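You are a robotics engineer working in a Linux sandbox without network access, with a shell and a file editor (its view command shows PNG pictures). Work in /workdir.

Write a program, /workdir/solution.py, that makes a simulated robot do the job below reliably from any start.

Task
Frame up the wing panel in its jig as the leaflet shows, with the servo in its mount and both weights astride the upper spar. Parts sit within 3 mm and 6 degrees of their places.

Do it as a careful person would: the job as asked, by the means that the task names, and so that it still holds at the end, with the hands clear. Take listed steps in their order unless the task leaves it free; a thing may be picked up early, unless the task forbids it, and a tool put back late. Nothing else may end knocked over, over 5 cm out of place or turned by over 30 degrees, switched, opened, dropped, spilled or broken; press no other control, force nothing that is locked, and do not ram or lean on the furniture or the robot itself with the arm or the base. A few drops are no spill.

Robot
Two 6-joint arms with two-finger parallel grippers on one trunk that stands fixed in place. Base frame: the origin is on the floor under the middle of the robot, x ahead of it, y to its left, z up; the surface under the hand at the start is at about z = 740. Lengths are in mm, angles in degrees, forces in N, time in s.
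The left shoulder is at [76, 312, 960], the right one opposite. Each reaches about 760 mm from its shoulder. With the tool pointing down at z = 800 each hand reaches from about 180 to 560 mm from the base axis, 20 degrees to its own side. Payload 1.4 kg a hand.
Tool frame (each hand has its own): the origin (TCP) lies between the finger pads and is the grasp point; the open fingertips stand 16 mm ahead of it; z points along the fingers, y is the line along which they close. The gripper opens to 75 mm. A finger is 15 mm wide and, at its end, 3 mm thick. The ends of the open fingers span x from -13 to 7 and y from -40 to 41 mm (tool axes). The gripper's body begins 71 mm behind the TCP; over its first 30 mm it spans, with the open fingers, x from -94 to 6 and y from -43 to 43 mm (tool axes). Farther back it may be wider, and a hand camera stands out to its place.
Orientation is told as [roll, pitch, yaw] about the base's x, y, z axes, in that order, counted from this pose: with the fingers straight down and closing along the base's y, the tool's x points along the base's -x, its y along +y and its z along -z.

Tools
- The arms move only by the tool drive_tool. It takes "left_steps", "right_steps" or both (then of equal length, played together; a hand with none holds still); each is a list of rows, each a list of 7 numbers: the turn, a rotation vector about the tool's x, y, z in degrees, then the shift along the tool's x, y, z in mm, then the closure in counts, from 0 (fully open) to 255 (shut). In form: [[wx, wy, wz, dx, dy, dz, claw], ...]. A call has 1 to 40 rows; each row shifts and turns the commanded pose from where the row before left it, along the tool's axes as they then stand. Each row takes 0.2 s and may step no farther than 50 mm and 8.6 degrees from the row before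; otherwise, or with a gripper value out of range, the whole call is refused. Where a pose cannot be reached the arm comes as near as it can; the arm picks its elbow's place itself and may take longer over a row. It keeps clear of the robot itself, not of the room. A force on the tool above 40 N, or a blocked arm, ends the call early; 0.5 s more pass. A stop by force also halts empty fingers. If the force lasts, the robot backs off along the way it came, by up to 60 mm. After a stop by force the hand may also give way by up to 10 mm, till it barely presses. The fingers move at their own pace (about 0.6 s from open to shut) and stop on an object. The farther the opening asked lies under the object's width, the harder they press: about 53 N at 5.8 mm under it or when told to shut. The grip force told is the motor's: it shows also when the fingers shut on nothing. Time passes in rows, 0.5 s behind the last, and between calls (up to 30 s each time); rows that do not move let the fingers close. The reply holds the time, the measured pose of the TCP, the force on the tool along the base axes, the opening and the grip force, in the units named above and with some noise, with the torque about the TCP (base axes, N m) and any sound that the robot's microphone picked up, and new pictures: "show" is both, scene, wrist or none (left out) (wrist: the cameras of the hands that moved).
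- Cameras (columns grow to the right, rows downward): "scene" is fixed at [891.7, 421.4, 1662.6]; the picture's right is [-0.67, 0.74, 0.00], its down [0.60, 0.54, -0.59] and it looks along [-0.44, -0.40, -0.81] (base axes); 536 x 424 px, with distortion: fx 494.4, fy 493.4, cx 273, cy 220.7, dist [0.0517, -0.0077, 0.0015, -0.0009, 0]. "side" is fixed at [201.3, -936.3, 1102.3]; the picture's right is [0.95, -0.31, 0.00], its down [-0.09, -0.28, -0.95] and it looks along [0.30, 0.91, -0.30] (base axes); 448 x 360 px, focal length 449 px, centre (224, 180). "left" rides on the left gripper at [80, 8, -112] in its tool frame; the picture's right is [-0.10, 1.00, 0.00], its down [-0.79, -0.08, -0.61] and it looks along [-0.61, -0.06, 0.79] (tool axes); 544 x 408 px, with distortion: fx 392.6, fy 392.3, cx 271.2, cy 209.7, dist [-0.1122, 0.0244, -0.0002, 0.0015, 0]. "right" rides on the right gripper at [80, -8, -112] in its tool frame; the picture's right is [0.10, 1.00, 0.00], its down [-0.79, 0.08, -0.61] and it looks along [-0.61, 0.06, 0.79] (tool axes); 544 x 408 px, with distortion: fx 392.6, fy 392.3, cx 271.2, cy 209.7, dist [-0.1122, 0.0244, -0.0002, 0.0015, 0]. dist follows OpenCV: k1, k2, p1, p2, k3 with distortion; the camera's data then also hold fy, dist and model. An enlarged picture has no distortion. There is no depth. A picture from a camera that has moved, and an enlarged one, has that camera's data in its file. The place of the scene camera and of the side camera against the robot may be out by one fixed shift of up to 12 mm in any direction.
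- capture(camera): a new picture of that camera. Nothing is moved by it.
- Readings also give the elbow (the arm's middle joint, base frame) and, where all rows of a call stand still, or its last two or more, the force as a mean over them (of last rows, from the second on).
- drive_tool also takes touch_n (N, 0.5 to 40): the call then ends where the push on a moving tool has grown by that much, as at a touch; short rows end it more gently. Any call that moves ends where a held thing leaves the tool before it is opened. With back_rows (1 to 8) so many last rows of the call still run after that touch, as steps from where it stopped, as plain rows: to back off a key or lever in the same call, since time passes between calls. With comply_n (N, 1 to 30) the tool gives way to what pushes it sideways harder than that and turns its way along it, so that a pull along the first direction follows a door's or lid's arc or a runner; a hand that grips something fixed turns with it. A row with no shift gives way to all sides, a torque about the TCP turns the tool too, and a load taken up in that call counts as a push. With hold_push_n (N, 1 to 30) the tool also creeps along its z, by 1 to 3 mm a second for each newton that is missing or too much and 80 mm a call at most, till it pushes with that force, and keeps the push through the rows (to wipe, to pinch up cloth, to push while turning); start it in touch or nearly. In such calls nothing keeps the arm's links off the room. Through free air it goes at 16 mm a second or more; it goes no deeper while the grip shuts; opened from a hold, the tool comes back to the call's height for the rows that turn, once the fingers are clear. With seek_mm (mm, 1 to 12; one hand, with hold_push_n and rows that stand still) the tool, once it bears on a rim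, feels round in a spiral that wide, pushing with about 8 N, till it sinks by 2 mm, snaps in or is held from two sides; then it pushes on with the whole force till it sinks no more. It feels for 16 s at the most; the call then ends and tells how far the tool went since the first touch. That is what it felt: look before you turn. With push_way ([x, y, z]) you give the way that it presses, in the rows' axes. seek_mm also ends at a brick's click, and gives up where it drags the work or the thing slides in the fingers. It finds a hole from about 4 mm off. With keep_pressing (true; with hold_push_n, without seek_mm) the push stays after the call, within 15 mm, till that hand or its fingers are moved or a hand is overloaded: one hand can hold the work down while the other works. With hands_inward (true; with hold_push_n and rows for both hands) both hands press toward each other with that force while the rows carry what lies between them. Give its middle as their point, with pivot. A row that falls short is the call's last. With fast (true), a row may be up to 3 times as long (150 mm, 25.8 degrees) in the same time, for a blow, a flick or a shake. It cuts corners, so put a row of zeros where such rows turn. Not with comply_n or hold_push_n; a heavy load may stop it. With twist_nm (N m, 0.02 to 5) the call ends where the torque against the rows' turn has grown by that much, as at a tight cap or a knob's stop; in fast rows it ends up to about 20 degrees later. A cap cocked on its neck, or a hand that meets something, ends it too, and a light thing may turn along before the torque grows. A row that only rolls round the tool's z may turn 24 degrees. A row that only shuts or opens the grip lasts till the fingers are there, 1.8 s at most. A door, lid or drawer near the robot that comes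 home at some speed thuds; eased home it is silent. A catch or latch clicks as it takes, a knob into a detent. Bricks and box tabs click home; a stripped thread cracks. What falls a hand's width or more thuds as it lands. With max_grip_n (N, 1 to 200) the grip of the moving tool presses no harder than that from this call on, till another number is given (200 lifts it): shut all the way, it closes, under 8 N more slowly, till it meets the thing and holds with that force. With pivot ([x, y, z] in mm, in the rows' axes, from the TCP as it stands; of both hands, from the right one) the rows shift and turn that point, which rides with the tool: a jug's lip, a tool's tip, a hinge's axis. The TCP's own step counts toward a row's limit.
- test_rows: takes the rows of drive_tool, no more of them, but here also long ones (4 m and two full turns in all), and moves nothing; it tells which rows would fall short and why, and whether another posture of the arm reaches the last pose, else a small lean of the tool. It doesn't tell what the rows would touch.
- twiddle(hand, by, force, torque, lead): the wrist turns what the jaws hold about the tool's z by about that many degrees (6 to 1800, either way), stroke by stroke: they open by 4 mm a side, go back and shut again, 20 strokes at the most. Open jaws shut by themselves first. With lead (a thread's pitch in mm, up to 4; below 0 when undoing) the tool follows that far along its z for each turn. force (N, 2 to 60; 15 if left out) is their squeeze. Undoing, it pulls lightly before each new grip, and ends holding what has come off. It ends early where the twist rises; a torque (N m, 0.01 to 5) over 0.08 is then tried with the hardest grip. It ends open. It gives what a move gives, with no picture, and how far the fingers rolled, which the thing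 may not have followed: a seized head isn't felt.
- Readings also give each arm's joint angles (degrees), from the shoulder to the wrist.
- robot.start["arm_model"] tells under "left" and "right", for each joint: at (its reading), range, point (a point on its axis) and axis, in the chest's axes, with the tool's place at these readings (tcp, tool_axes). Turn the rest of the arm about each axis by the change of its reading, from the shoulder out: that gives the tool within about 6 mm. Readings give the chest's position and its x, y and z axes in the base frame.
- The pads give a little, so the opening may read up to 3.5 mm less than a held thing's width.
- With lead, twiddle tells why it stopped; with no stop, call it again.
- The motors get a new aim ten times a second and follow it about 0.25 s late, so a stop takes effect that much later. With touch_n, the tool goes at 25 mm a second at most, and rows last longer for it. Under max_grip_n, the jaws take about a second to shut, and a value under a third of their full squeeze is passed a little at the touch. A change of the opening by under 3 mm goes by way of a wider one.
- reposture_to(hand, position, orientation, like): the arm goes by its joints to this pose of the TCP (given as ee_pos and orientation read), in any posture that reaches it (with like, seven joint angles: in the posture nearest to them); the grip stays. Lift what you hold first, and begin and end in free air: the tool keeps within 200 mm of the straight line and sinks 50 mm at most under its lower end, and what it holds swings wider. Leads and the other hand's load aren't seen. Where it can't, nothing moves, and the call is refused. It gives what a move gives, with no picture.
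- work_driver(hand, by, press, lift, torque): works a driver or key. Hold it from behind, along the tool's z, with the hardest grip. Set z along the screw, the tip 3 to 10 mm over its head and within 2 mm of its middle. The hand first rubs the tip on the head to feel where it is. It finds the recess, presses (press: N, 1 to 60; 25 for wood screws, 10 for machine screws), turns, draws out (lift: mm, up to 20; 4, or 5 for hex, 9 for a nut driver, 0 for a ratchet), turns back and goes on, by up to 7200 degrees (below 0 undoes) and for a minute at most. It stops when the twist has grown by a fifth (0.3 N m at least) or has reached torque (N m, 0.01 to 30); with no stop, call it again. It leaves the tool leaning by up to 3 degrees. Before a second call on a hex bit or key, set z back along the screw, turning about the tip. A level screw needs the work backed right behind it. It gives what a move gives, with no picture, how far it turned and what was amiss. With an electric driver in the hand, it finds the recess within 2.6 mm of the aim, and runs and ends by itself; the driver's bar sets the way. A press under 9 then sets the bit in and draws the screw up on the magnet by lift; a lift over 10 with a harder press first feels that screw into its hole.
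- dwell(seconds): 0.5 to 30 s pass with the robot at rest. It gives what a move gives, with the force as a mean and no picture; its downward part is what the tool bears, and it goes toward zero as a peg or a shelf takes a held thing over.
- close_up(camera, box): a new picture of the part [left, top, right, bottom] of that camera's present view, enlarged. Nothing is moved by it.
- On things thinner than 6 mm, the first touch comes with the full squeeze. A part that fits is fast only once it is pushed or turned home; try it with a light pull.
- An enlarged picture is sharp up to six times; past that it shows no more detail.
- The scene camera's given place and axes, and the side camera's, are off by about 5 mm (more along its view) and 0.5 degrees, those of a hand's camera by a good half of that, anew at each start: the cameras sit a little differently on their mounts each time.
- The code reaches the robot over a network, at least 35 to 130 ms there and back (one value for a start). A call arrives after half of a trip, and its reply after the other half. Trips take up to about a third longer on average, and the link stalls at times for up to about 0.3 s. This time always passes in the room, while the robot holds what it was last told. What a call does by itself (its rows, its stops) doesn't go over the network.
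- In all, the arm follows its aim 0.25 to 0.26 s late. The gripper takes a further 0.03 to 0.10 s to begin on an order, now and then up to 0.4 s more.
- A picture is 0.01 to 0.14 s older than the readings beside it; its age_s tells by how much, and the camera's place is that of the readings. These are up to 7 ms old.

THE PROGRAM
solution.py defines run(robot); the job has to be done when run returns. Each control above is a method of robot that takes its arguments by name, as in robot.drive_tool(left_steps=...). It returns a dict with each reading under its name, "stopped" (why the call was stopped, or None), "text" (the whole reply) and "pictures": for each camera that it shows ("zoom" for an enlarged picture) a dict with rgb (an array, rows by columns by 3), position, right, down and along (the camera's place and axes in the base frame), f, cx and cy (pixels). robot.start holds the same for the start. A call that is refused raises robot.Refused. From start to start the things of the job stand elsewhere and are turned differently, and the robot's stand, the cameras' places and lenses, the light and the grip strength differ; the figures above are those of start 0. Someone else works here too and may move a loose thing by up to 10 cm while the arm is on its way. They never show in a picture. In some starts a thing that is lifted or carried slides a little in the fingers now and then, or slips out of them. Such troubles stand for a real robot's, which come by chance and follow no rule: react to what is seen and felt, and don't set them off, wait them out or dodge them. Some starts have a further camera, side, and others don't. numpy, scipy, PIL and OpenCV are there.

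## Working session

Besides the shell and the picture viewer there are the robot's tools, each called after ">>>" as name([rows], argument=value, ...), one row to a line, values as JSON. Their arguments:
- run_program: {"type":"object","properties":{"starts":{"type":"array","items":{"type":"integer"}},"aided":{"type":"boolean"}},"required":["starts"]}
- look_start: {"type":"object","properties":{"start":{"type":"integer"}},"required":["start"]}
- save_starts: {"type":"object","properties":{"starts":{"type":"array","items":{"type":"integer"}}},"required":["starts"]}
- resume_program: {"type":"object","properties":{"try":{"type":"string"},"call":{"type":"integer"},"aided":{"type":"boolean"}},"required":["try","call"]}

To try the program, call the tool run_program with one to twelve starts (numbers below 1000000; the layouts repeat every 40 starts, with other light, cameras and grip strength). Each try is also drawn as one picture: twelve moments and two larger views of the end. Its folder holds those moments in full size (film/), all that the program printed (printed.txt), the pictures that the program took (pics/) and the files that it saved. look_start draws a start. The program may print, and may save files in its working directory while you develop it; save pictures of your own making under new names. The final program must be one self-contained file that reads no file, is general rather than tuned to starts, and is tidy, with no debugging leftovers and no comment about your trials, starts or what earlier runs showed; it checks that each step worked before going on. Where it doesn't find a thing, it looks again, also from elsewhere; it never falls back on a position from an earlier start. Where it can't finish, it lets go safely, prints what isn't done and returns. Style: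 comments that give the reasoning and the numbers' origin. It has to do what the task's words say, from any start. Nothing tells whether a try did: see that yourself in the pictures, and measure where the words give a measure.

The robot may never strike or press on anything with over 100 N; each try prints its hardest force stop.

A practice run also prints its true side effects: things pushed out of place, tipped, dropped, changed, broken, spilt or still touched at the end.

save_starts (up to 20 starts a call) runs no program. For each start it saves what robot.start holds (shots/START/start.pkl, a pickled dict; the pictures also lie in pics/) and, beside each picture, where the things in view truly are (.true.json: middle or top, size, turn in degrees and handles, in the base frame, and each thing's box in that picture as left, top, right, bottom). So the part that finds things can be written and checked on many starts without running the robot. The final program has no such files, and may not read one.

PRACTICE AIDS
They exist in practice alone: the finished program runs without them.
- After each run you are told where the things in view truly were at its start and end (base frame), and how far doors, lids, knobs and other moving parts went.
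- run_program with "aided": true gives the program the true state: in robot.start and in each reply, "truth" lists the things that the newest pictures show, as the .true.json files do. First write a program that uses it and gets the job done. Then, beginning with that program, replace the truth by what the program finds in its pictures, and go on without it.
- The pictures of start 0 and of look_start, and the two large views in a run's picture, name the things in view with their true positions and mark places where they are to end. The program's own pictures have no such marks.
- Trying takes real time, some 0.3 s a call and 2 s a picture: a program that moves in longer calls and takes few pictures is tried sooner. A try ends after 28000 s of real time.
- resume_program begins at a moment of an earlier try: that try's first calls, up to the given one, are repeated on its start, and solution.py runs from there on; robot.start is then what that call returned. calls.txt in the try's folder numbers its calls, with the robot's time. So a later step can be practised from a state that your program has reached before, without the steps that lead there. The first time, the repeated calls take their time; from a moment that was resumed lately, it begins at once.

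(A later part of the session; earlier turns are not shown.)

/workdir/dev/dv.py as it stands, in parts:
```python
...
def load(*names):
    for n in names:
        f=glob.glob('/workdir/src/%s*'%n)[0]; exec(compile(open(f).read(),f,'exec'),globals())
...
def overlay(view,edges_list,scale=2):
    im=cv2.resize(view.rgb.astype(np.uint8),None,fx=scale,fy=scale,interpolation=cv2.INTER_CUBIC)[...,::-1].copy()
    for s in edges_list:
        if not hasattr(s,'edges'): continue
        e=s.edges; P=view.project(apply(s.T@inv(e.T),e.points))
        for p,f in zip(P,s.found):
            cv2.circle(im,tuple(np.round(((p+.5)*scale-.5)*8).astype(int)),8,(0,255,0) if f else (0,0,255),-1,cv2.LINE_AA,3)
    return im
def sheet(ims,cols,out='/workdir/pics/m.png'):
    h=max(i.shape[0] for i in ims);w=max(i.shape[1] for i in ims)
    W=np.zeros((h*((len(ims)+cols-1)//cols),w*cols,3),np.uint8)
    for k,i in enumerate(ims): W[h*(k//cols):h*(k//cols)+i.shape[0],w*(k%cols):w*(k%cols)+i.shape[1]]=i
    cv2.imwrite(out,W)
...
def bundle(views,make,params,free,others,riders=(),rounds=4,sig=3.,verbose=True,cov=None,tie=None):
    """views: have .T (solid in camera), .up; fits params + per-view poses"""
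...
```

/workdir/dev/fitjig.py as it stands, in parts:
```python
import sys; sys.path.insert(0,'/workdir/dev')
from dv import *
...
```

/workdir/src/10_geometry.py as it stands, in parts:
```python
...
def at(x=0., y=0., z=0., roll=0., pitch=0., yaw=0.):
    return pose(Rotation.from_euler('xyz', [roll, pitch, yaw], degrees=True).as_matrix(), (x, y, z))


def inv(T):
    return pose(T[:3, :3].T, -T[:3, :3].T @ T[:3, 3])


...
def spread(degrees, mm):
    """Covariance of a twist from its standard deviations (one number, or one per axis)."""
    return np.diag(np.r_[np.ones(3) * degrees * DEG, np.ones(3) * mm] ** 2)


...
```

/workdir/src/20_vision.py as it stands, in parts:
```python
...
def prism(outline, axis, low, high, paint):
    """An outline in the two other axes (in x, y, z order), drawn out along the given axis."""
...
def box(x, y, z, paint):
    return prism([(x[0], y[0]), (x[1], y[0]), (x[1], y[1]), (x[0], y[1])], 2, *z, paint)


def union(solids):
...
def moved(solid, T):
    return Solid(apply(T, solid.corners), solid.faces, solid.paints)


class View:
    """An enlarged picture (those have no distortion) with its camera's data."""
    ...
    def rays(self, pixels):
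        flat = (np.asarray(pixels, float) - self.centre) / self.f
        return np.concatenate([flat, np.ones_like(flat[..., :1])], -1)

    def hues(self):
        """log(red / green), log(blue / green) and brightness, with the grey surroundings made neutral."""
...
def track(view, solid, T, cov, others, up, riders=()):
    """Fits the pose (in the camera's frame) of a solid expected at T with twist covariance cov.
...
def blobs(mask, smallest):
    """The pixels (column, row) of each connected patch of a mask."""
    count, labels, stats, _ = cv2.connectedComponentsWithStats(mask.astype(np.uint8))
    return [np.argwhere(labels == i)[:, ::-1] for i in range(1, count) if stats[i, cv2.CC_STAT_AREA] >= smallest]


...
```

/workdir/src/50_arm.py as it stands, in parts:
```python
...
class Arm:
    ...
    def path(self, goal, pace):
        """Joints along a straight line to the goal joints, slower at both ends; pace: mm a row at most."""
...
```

>>> run_program(starts=[2,6,13])

```text
start 2: the program ran to its end; ended at 139 s after 52 calls; force stops 0; side effects: none; picture: runs/013_start2/film.png
truly, at the start (base frame, mm): brown root rib middle [502.0, 97.0, 766.0], turned -90.0 degrees; brown root rib middle [502.0, 237.0, 766.0], turned -90.0 degrees; balsa rib middle [502.0, 265.0, 766.0], turned -90.0 degrees; balsa rib middle [502.0, 41.0, 766.0], turned -90.0 degrees; orange servo rib middle [502.0, 181.0, 766.0], turned -90.0 degrees; orange servo rib middle [502.0, 69.0, 766.0], turned -90.0 degrees; balsa rib middle [502.0, 153.0, 766.0], turned -90.0 degrees; balsa rib middle [502.0, 209.0, 766.0], turned -90.0 degrees; balsa rib middle [502.0, 125.0, 766.0], turned -90.0 degrees; spruce spar middle [432.0, -382.0, 768.0],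 turned 0.0 degrees; spruce spar middle [432.0, -456.0, 768.0], turned 0.0 degrees; carbon spar middle [432.0, -419.0, 767.0], turned 0.0 degrees; carbon spar middle [432.0, -493.0, 767.0], turned 0.0 degrees; leading edge strip middle [432.0, -530.0, 770.0], turned 0.0 degrees; trailing edge strip middle [432.0, -574.0, 768.0], turned 0.0 degrees; servo mount middle [288.0, -66.0, 757.0], turned 142.0 degrees
truly, at the end (base frame, mm): brown root rib middle [502.0, 97.0, 766.0], turned -90.0 degrees; brown root rib middle [502.0, 237.0, 766.0], turned -90.0 degrees; balsa rib middle [502.0, 265.0, 766.0], turned -90.0 degrees; balsa rib middle [502.0, 41.0, 766.0], turned -90.0 degrees; orange servo rib middle [502.0, 181.0, 766.0], turned -90.0 degrees; orange servo rib middle [502.0, 69.0, 766.0], turned -90.0 degrees; balsa rib middle [502.0, 153.0, 766.0], turned -90.0 degrees; balsa rib middle [502.0, 209.0, 766.0], turned -90.0 degrees; balsa rib middle [502.0, 125.0, 766.0], turned -90.0 degrees; spruce spar middle [432.0, -382.0, 768.0], turned 0.0 degrees; spruce spar middle [432.0, -456.0, 768.0], turned 0.0 degrees; carbon spar middle [432.0, -419.0, 767.0], turned 0.0 degrees; carbon spar middle [432.0, -493.0, 767.0], turned 0.0 degrees; leading edge strip middle [432.0, -530.0, 770.0], turned 0.0 degrees; trailing edge strip middle [432.0, -574.0, 768.0], turned 0.0 degrees; servo mount middle [288.0, -66.0, 757.0], turned 142.0 degrees
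True [ 456.65 -160.95  765.48] True True True True [ 457.35 -158.85  765.8 ]
[('servo', array([-206.,  -97.])), ('servo', array([-206.,  -43.])), ('mount', array([-182.,   93.])), ('weight', array([-188.,  263.])), ('weight', array([-68., 286.])), ('servo', array([-208.,  281.])), ('servo', array([-185.,  454.]))]

start 6: the program crashed; ended at 78 s after 34 calls; force stops 0; side effects: none; picture: runs/013_start6/film.png
truly, at the start (base frame, mm): brown root rib middle [502.0, 97.0, 766.0], turned -90.0 degrees; brown root rib middle [502.0, 237.0, 766.0], turned -90.0 degrees; balsa rib middle [502.0, 265.0, 766.0], turned -90.0 degrees; balsa rib middle [502.0, 41.0, 766.0], turned -90.0 degrees; orange servo rib middle [502.0, 181.0, 766.0], turned -90.0 degrees; orange servo rib middle [502.0, 69.0, 766.0], turned -90.0 degrees; balsa rib middle [502.0, 153.0, 766.0], turned -90.0 degrees; balsa rib middle [502.0, 209.0, 766.0], turned -90.0 degrees; balsa rib middle [502.0, 125.0, 766.0], turned -90.0 degrees; spruce spar middle [432.0, -382.0, 768.0], turned 0.0 degrees; spruce spar middle [432.0, -456.0, 768.0], turned 0.0 degrees; carbon spar middle [432.0, -419.0, 767.0], turned 0.0 degrees; carbon spar middle [432.0, -493.0, 767.0], turned 0.0 degrees; leading edge strip middle [463.0, -650.0, 746.0], turned -176.0 degrees; trailing edge strip middle [432.0, -574.0, 768.0], turned 0.0 degrees; servo mount middle [308.0, -324.0, 757.0], turned -47.0 degrees
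truly, at the end (base frame, mm): brown root rib middle [502.0, 97.0, 766.0], turned -90.0 degrees; brown root rib middle [502.0, 237.0, 766.0], turned -90.0 degrees; balsa rib middle [502.0, 265.0, 766.0], turned -90.0 degrees; balsa rib middle [502.0, 41.0, 766.0], turned -90.0 degrees; orange servo rib middle [502.0, 181.0, 766.0], turned -90.0 degrees; orange servo rib middle [502.0, 69.0, 766.0], turned -90.0 degrees; balsa rib middle [502.0, 153.0, 766.0], turned -90.0 degrees; balsa rib middle [502.0, 209.0, 766.0], turned -90.0 degrees; balsa rib middle [502.0, 125.0, 766.0], turned -90.0 degrees; spruce spar middle [432.0, -382.0, 768.0], turned 0.0 degrees; spruce spar middle [432.0, -456.0, 768.0], turned 0.0 degrees; carbon spar middle [432.0, -419.0, 767.0], turned 0.0 degrees; carbon spar middle [432.0, -493.0, 767.0], turned 0.0 degrees; leading edge strip middle [463.0, -650.0, 746.0], turned -176.0 degrees; trailing edge strip middle [432.0, -574.0, 768.0], turned 0.0 degrees; servo mount middle [308.0, -324.0, 757.0], turned -47.0 degrees
True [ 459.45 -155.26  765.77] True True True True [ 468.16 -162.52  766.34]
[('servo', array([-219.,   21.])), ('weight', array([-168.,  221.])), ('weight', array([  2., 495.])), ('servo', array([-250.,  367.])), ('servo', array([-179.,  233.])), ('servo', array([-193.,  450.]))]
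Traceback (most recent call last):
  File "solution.py", line 933, in run
    arm.go(T); p=apply(inv(arm.tool()@arm.camera_mount()),g); keep(name,Shot(arm,3,p[:2]/p[2]),g=g); break
    ~~~~~~^^^
  File "solution.py", line 758, in go
    self.follow(self.path(goal, pace), None if opening is None else [self.claw_for(opening)])
    ~~~~~~~~~~~^^^^^^^^^^^^^^^^^^^^^^^^^^^^^^^^^^^^^^^^^^^^^^^^^^^^^^^^^^^^^^^^^^^^^^^^^^^^^^
  File "solution.py", line 749, in follow
    self.play(aims, claws)
    ~~~~~~~~~^^^^^^^^^^^^^
  File "solution.py", line 722, in play
    reply = self.robot.drive_tool(**{self.side + '_steps': rows[first:first + 40]}, **options)
Refused: row 1 steps farther than a row can; nothing moved

start 13: the program ran to its end; ended at 141 s after 54 calls; force stops 0; side effects: none; picture: runs/013_start13/film.png
truly, at the start (base frame, mm): brown root rib middle [502.0, 247.0, 766.0], turned -90.0 degrees; brown root rib middle [502.0, 387.0, 766.0], turned -90.0 degrees; balsa rib middle [502.0, 415.0, 766.0], turned -90.0 degrees; balsa rib middle [502.0, 191.0, 766.0], turned -90.0 degrees; orange servo rib middle [502.0, 331.0, 766.0], turned -90.0 degrees; orange servo rib middle [502.0, 219.0, 766.0], turned -90.0 degrees; balsa rib middle [502.0, 303.0, 766.0], turned -90.0 degrees; balsa rib middle [502.0, 359.0, 766.0], turned -90.0 degrees; balsa rib middle [502.0, 275.0, 766.0], turned -90.0 degrees; spruce spar middle [432.0, -232.0, 768.0], turned 0.0 degrees; spruce spar middle [432.0, -306.0, 768.0], turned 0.0 degrees; carbon spar middle [432.0, -269.0, 767.0], turned 0.0 degrees; carbon spar middle [432.0, -343.0, 767.0], turned 0.0 degrees; leading edge strip middle [432.0, -380.0, 770.0], turned 0.0 degrees; trailing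 edge strip middle [432.0, -424.0, 768.0], turned 0.0 degrees; servo mount middle [259.0, 203.0, 754.0], turned -116.0 degrees
truly, at the end (base frame, mm): brown root rib middle [502.0, 247.0, 766.0], turned -90.0 degrees; brown root rib middle [502.0, 387.0, 766.0], turned -90.0 degrees; balsa rib middle [502.0, 415.0, 766.0], turned -90.0 degrees; balsa rib middle [502.0, 191.0, 766.0], turned -90.0 degrees; orange servo rib middle [502.0, 331.0, 766.0], turned -90.0 degrees; orange servo rib middle [502.0, 219.0, 766.0], turned -90.0 degrees; balsa rib middle [502.0, 303.0, 766.0], turned -90.0 degrees; balsa rib middle [502.0, 359.0, 766.0], turned -90.0 degrees; balsa rib middle [502.0, 275.0, 766.0], turned -90.0 degrees; spruce spar middle [432.0, -232.0, 768.0], turned 0.0 degrees; spruce spar middle [432.0, -306.0, 768.0], turned 0.0 degrees; carbon spar middle [432.0, -269.0, 767.0], turned 0.0 degrees; carbon spar middle [432.0, -343.0, 767.0], turned 0.0 degrees; leading edge strip middle [432.0, -380.0, 770.0], turned 0.0 degrees; trailing edge strip middle [432.0, -424.0, 768.0], turned 0.0 degrees; servo mount middle [259.0, 203.0, 754.0], turned -116.0 degrees
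True [448.44 -13.58 765.29] True True True True [455.18 -23.11 765.15]
[('servo', array([-156., -184.])), ('weight', array([-196.,   27.])), ('mount', array([-211.,  212.])), ('servo', array([-209.,   54.])), ('weight', array([-26., 491.]))]
```

```bash
cd /workdir; tail -5 runs/013_start6/calls.txt | cut -c1-400; python3 - <<'E'
import sys; sys.path.insert(0,'/workdir/dev')
from dv import *
ims=[]
for r in ('013_start2','013_start13'):
    L=pickle.load(open(f'/workdir/runs/{r}/log.pkl','rb'))
    for i,e in enumerate(L):
        if e['tag'] in('servo','leaflet','le'):
            im=e['pic']['rgb'][...,::-1].copy(); cv2.putText(im,r[-2:]+':'+str(i),(5,25),0,.9,(0,255,255),2); ims.append(cv2.resize(im,None,fx=.6,fy=.6,interpolation=cv2.INTER_AREA))
sheet(ims,6)
E
```

```text
29 70.7 s close_up
30 75.4 s drive_tool
31 75.5 s close_up
32 77.5 s drive_tool
33 77.5 s close_up
```

View /workdir/pics/m.png

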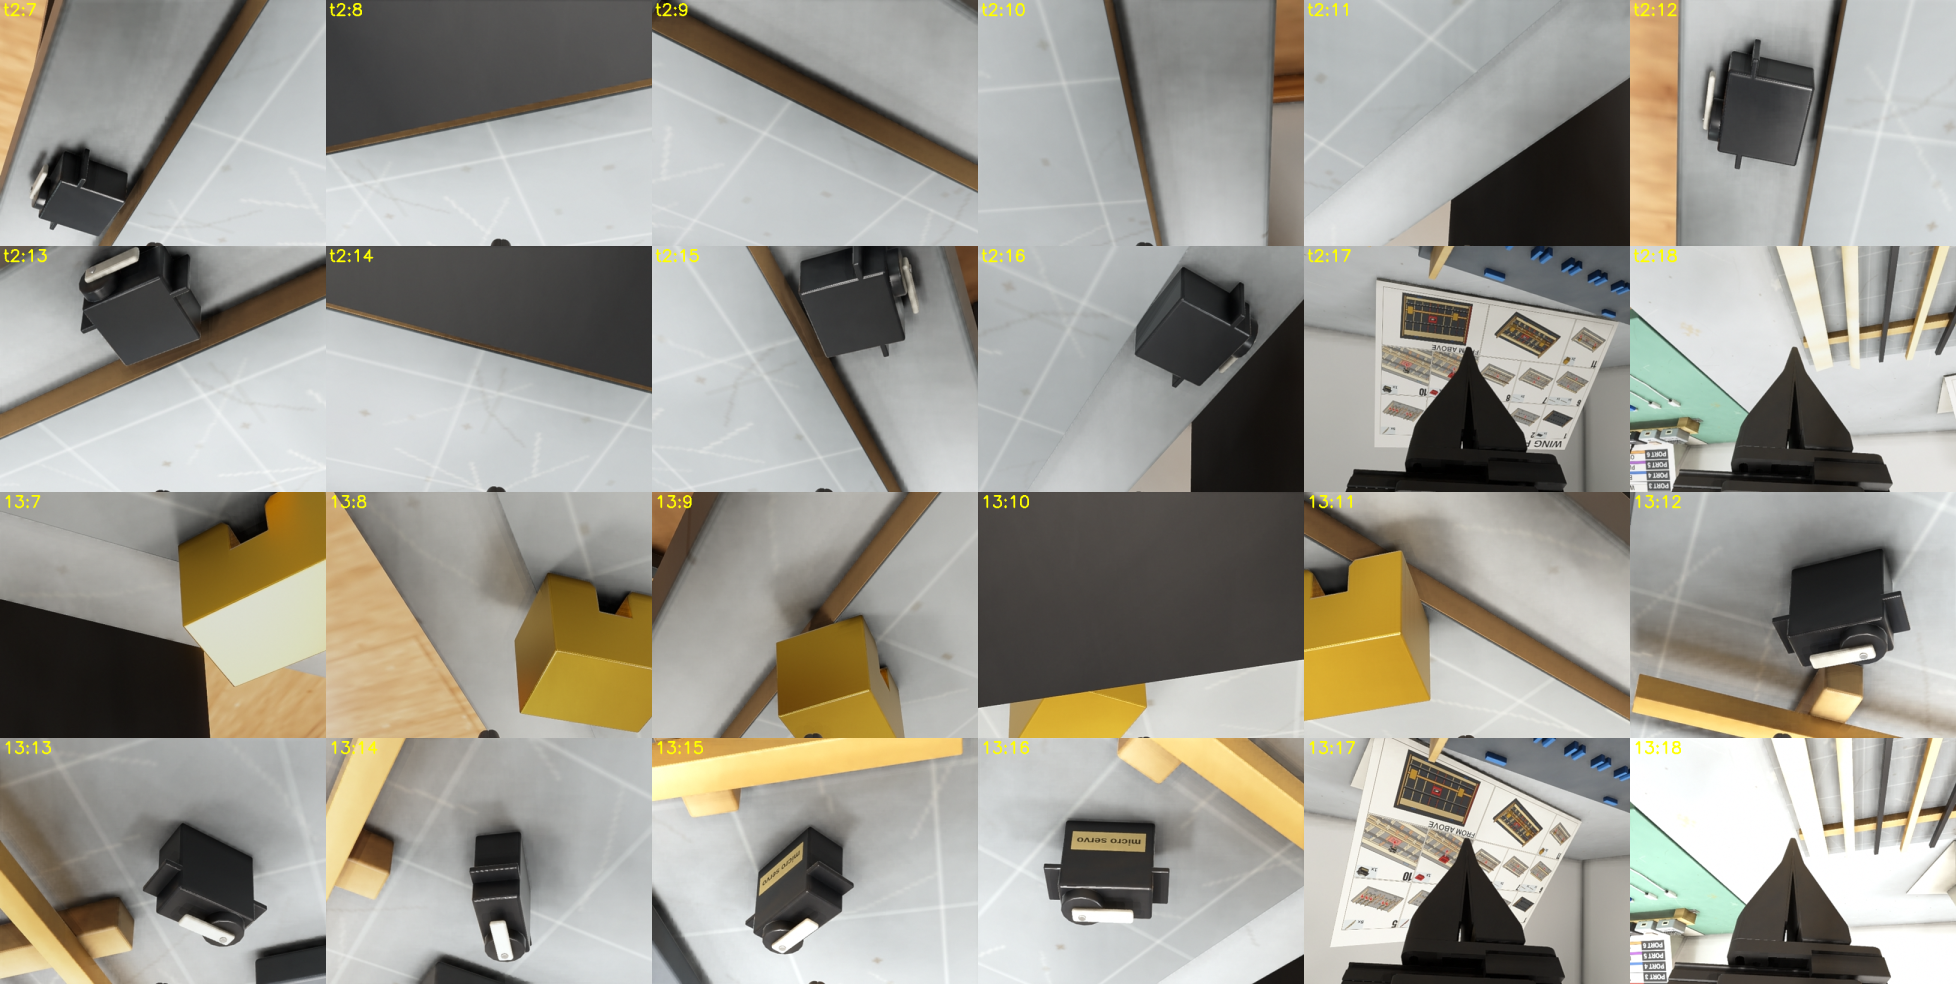

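```bash
cd /workdir; cat > dev/fitservo.py <<'E'
import sys; sys.path.insert(0,'/workdir/dev')
from dv import *
import dv
P=dict(w=6,l=11.5,h=22,tl=16,t0=15.5,t1=17.5,hy=-5.5,hr=5.8,hh=26,z0=27,z1=29,nw=2,n0=-8,n1=9,ll=9,l0=4,l1=11)
def make(p):
    ring=[(p['hr']*np.cos(a),p['hy']+p['hr']*np.sin(a)) for a in np.arange(12)*np.pi/6]
    return union([box((-p['w'],p['w']),(-p['l'],p['l']),(0,p['h']),'black')]+[box((-p['w'],p['w']),sorted((s*p['l'],s*p['tl'])),(p['t0'],p['t1']),'black') for s in (-1,1)]+
      [prism(ring,2,p['h'],p['hh'],'black'),box((-p['nw'],p['nw']),(p['n0'],p['n1']),(p['z0'],p['z1']),'white'),box((SG*p['w'],SG*(p['w']+.05))[::SG],(-p['ll'],p['ll']),(p['l0'],p['l1']),'spruce')])
views=[]
for r,idx in (('013_start13',(12,13,14,15,16)),('013_start2',(7,12,15,16)),('012_start4',(20,21))):
    L=pickle.load(open(f'runs/{r}/log.pkl','rb'))
    for i in idx:
        e=L[i]; v=View(e['pic']); v.C=e['T']; v.up=v.C[2,:3]; v.side='start2' in r; v.z=-14 if '13_start13' in r else -26
        rr,b,l=v.hues(); m=cv2.morphologyEx(((l<75)&(abs(rr)<.25)).astype(np.uint8),cv2.MORPH_OPEN,np.ones((9,9)))
        bl=[x for x in blobs(m,3000) if len(x)<30000 and np.ptp(x,axis=0).max()<260]; v.px=max(bl,key=len).mean(0); views.append(v)
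for SG in (-1,):
  S=make(P)
  for v in views:
    ray=v.C[:3,:3]@v.rays(v.px); zc=v.z+(6 if v.side else 12); g=v.C[:3,3]+ray*(zc-v.C[2,3])/ray[2]; res=[]
    for yaw in range(0,360,20):
        for pit in ((90,-90) if v.side else (0,)):
            T=at(*g,yaw=yaw)@at(pitch=pit)@at(z=-12)
            s=track(v,S,inv(v.C)@T,spread([4,4,8] if not v.side else [8,4,4],2.5),[],v.up); res.append((s.count,s.share,yaw,pit,s))
    res.sort(key=lambda r:-r[0]); print([(r[0],round(r[1],2),r[2],r[3]) for r in res[:3]]); v.T=res[0][4].T; v.s=res[0][4]
sheet([overlay(v,[v.s],1) for v in views],4)
pickle.dump([(v.T) for v in views],open('/tmp/sv.pkl','wb'))
P=bundle(views,make,P,[k for k in P if k!='l'],lambda v:[],rounds=6,cov=spread(1,1.5),sig=1.5)
sheet([overlay(v,[v.s],1) for v in views],4)
for v in views: print((v.C@v.T)[:3,3],end=' ')
E
python3 dev/fitservo.py
```

```text
Traceback (most recent call last):
  File "/workdir/dev/fitservo.py", line 15, in <module>
    bl=[x for x in blobs(m,3000) if len(x)<30000 and np.ptp(x,axis=0).max()<260]; v.px=max(bl,key=len).mean(0); views.append(v)
                                                                                       ~~~^^^^^^^^^^^^
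ValueError: max() iterable argument is empty
```

View /workdir/pics/m.png

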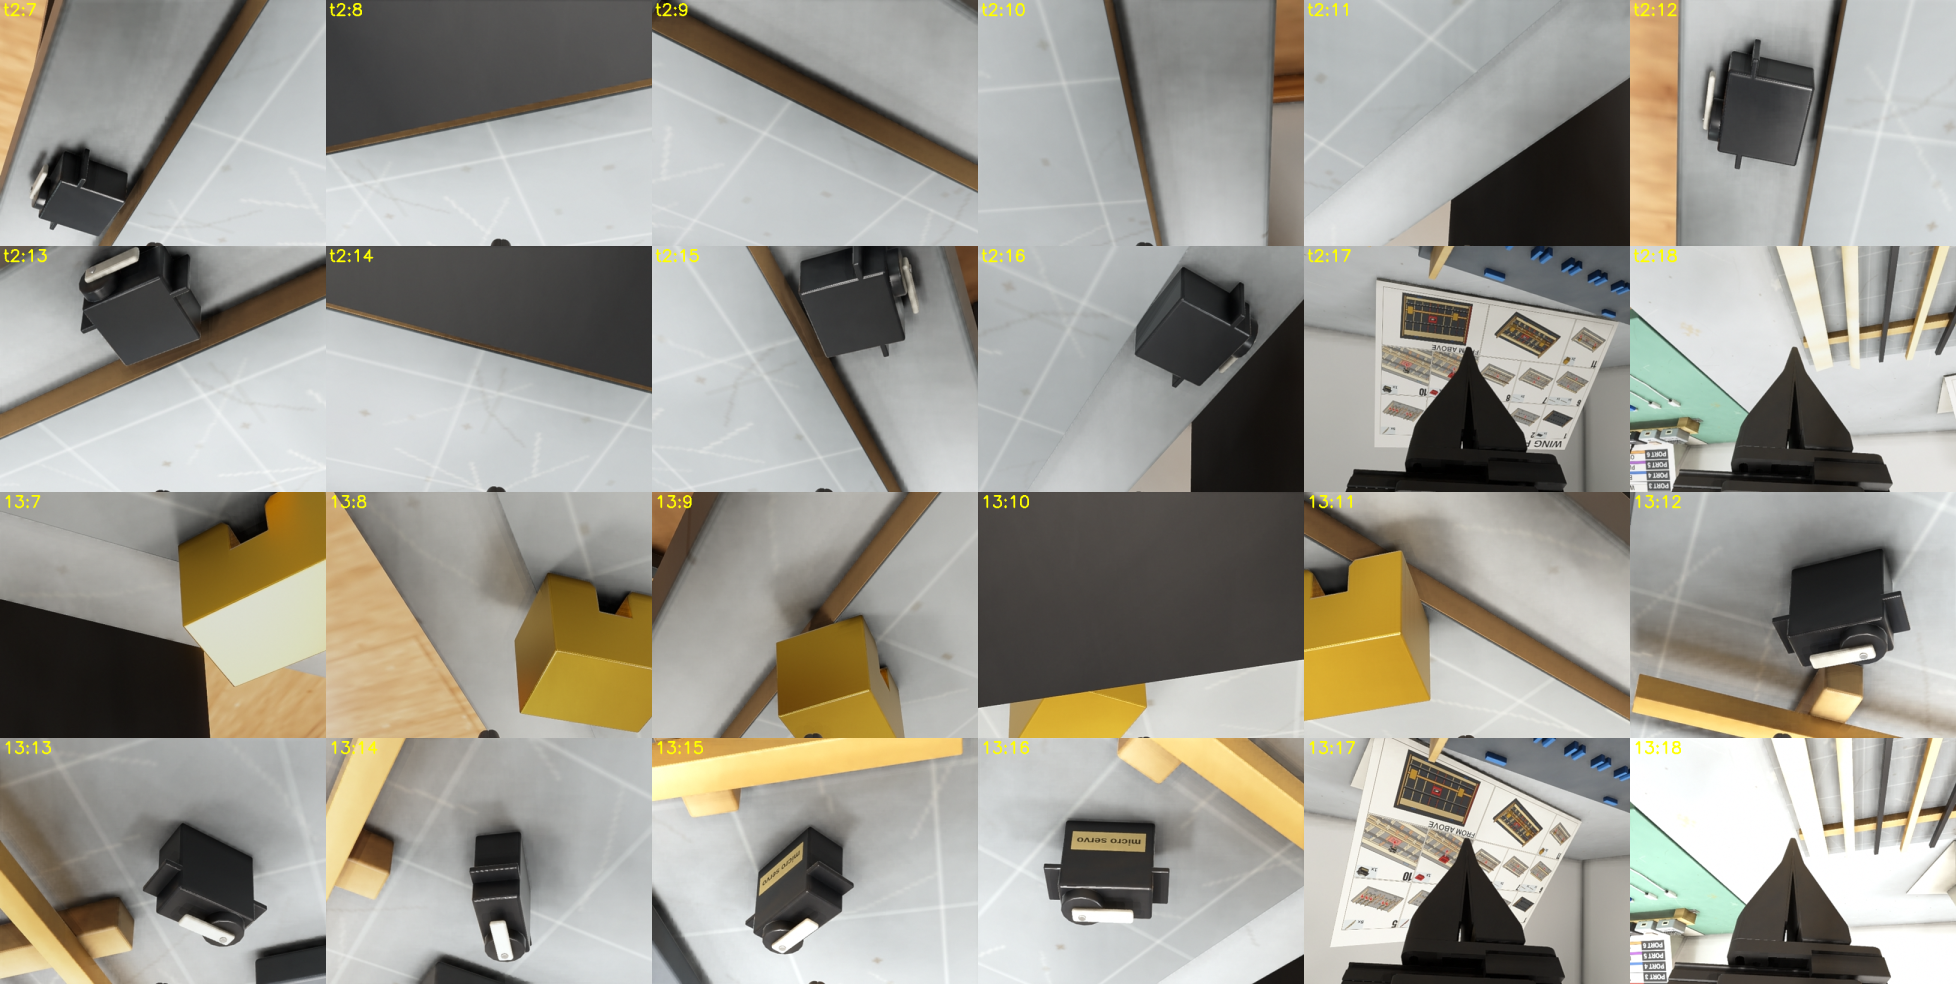

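```bash
cd /workdir; python3 - <<'E'
s=open('dev/fitservo.py').read()
a=s.index("        rr,b,l=v.hues()"); b=s.index("for SG in")
s=s[:a]+"        v.px=np.array([(350,197),(342,245),(290,253),(247,253),(215,220),(142,317),(225,175),(338,90),(353,137),(234,327),(459,280)][len(views)]); views.append(v)\n"+s[b:]
open('dev/fitservo.py','w').write(s)
E
time python3 dev/fitservo.py
```

```text
[(np.int64(145), np.float64(0.5), 120, 0), (np.int64(145), np.float64(0.5), 140, 0), (np.int64(142), np.float64(0.47), 100, 0)]
[(np.int64(164), np.float64(0.66), 100, 0), (np.int64(156), np.float64(0.62), 140, 0), (np.int64(155), np.float64(0.62), 120, 0)]
[(np.int64(138), np.float64(0.54), 140, 0), (np.int64(133), np.float64(0.53), 120, 0), (np.int64(132), np.float64(0.42), 300, 0)]
[(np.int64(201), np.float64(0.65), 120, 0), (np.int64(198), np.float64(0.63), 140, 0), (np.int64(189), np.float64(0.58), 100, 0)]
[(np.int64(206), np.float64(0.61), 140, 0), (np.int64(200), np.float64(0.6), 120, 0), (np.int64(175), np.float64(0.52), 160, 0)]
[(np.int64(87), np.float64(0.56), 340, -90), (np.int64(85), np.float64(0.41), 160, 90), (np.int64(84), np.float64(0.52), 0, -90)]
[(np.int64(140), np.float64(0.74), 0, -90), (np.int64(138), np.float64(0.74), 340, -90), (np.int64(137), np.float64(0.48), 180, 90)]
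[(np.int64(102), np.float64(0.51), 0, -90), (np.int64(99), np.float64(0.5), 20, -90), (np.int64(97), np.float64(0.34), 200, 90)]
[(np.int64(150), np.float64(0.51), 200, 90), (np.int64(147), np.float64(0.71), 340, -90), (np.int64(145), np.float64(0.7), 0, -90)]
[(np.int64(143), np.float64(0.66), 40, 0), (np.int64(142), np.float64(0.63), 80, 0), (np.int64(141), np.float64(0.64), 60, 0)]
[(np.int64(143), np.float64(0.6), 20, 0), (np.int64(143), np.float64(0.61), 40, 0), (np.int64(134), np.float64(0.56), 60, 0)]
share 0.58 min 0.48
share 0.72 min 0.55
share 0.75 min 0.56
share 0.78 min 0.55
share 0.78 min 0.53
share 0.77 min 0.51
w=5.90(0.02) h=22.16(0.05) tl=15.74(0.03) t0=15.26(0.05) t1=16.60(0.04) hy=-5.61(0.04) hr=5.48(0.02) hh=25.29(0.05) z0=26.19(0.06) z1=26.61(0.06) nw=2.16(0.03) n0=-8.28(0.06) n1=7.26(0.06) ll=9.43(0.05) l0=3.82(0.06) l1=10.19(0.05)
[-145.78 -177.5   -14.57] [-144.38 -175.63  -13.71] [-145.34 -174.34  -14.27] [-148.57 -172.88  -14.93] [-151.43 -174.3   -14.84] [-199.64 -105.49  -23.11] [-202.02 -104.79  -23.34] [-204.47  -97.82  -24.47] [-208.26  -98.9   -23.63] [-216.31 -140.88  -31.38] [-215.76 -142.09  -33.11] 
real	0m10.939s
user	0m20.437s
sys	0m0.757s
```

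View /workdir/pics/m.png

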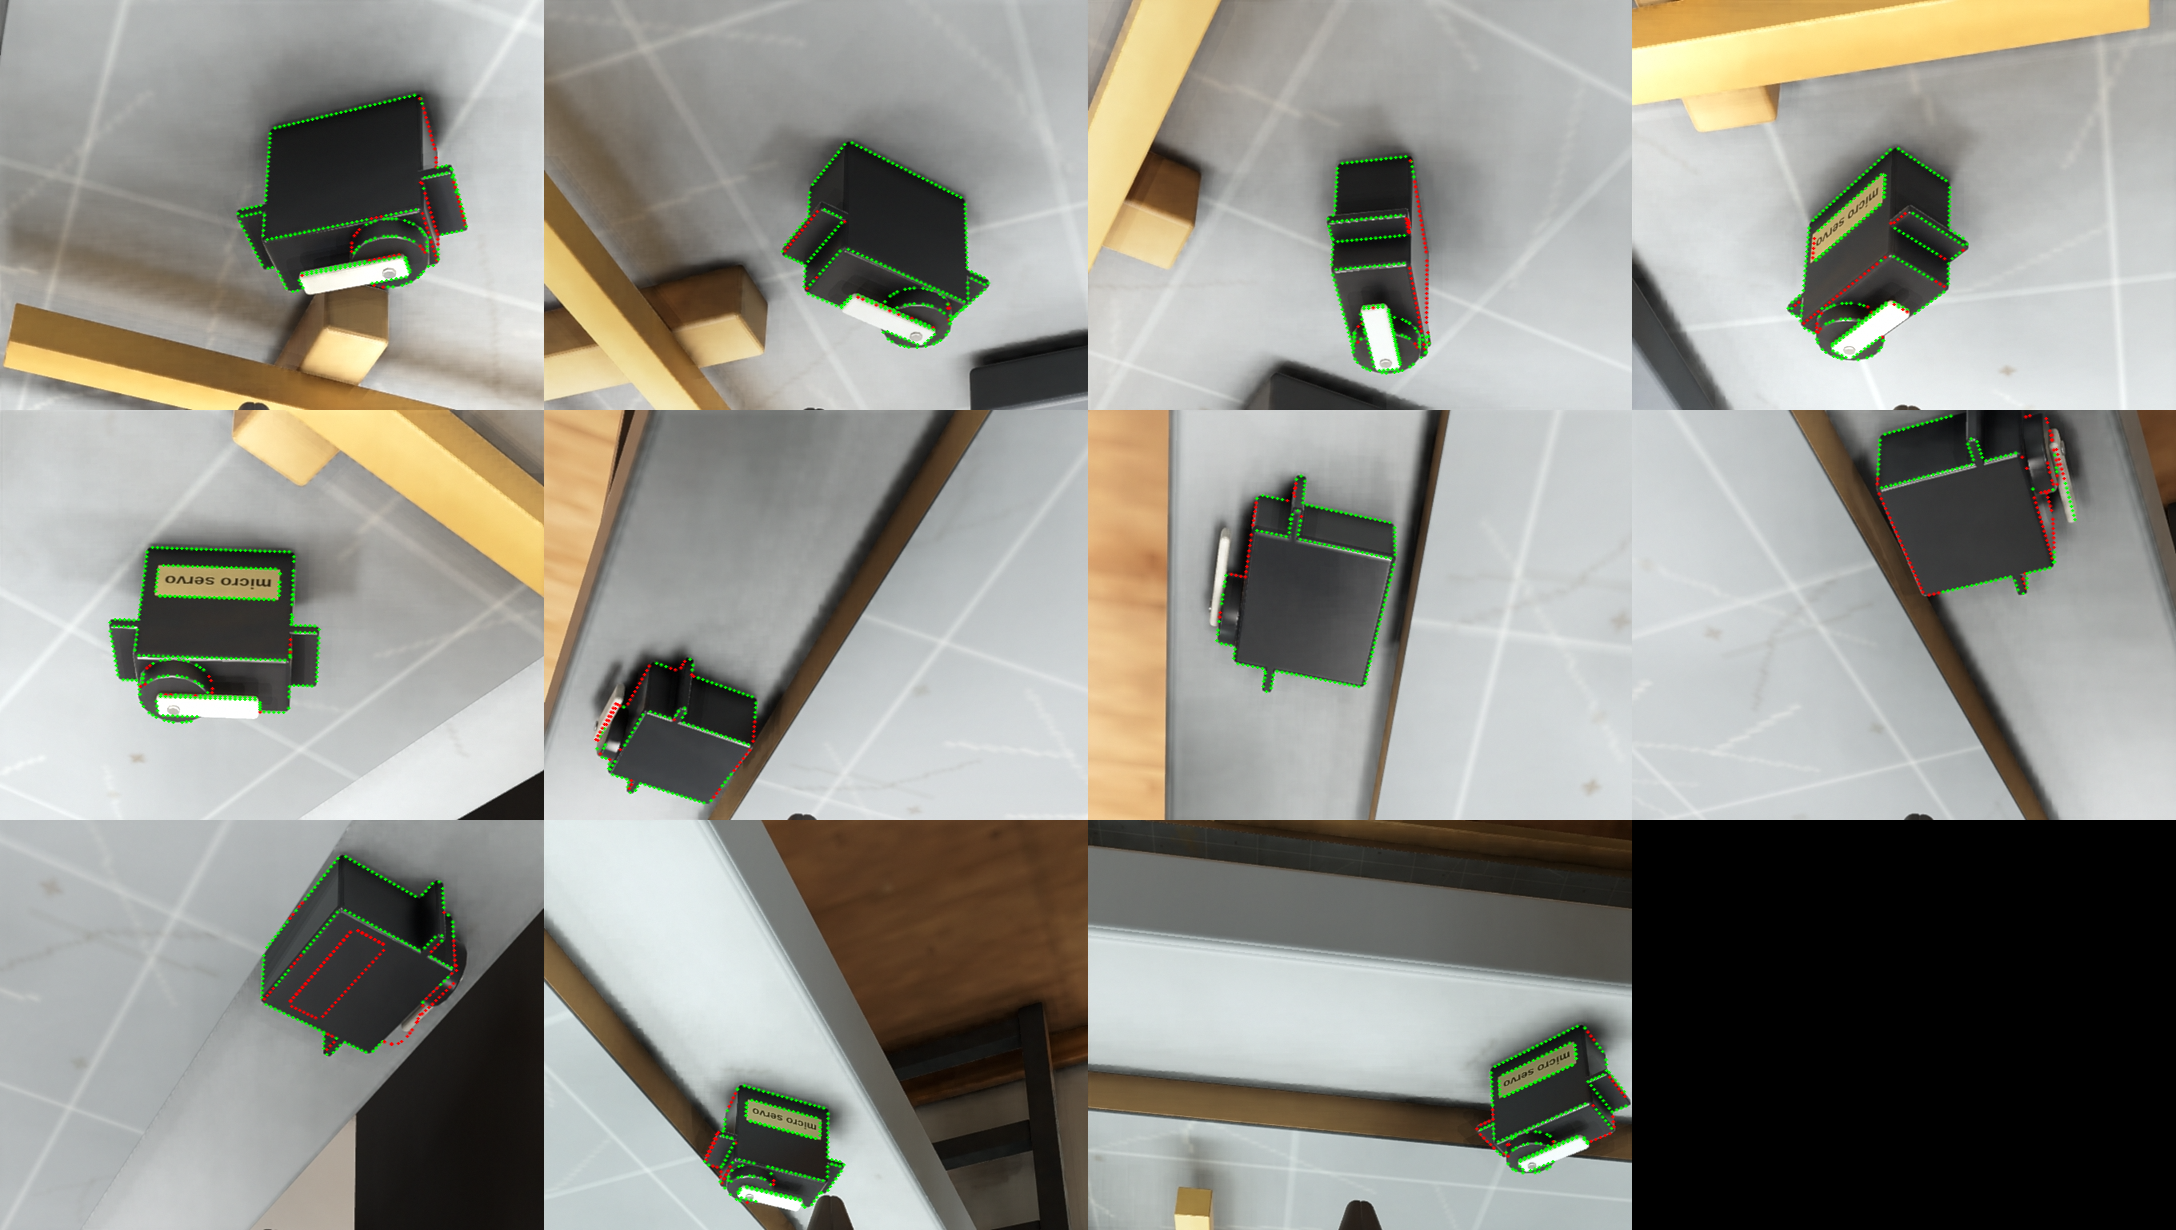

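```bash
cd /workdir; cat > /tmp/t2.py <<'E'
import sys; sys.path.insert(0,'/workdir/dev')
from dv import *
def proj(p,P):
    R=np.array([p['right'],p['down'],p['along']]); rv=cv2.Rodrigues(R)[0]
    K=np.array([[p['f'],0,p['cx']],[0,p.get('fy',p['f']),p['cy']],[0,0,1]])
    return cv2.projectPoints(np.array(P,float)-p['position'],rv,np.zeros(3),K,np.array(p.get('dist',[0]*5),float))[0][:,0]
ims=[]
def draw(im,p,S,c):
    for a,b,_,_ in S.edges:
        u=proj(p,np.linspace(S.corners[a],S.corners[b],12))*2+.5
        if abs(u).max()<5000: cv2.polylines(im,[u.astype(np.int32)],False,c,1,cv2.LINE_AA)
for n,J in ((1,(467,-110)),(6,(467,-160))):
    s=pickle.load(open(f'shots/{n}/start.pkl','rb'))
    for c in ('scene','side'):
        p=s['pictures'][c]; im=cv2.resize(p['rgb'][...,::-1],None,fx=2,fy=2)
        draw(im,p,box((-40,155),(-400,400),(845,893),'black'),(0,0,255))
        draw(im,p,moved(box((-195,135),(-447,451),(-26,-14),'black'),at(*J,766)),(0,255,0))
        draw(im,p,moved(prism([(150,-26),(270,-26),(260,190)],1,-170,170,'black'),at(*J,766)),(255,0,0))
        ims.append(im[:720,:896])
sheet(ims,2)
E
python3 /tmp/t2.py
```

```text
(no output)
```

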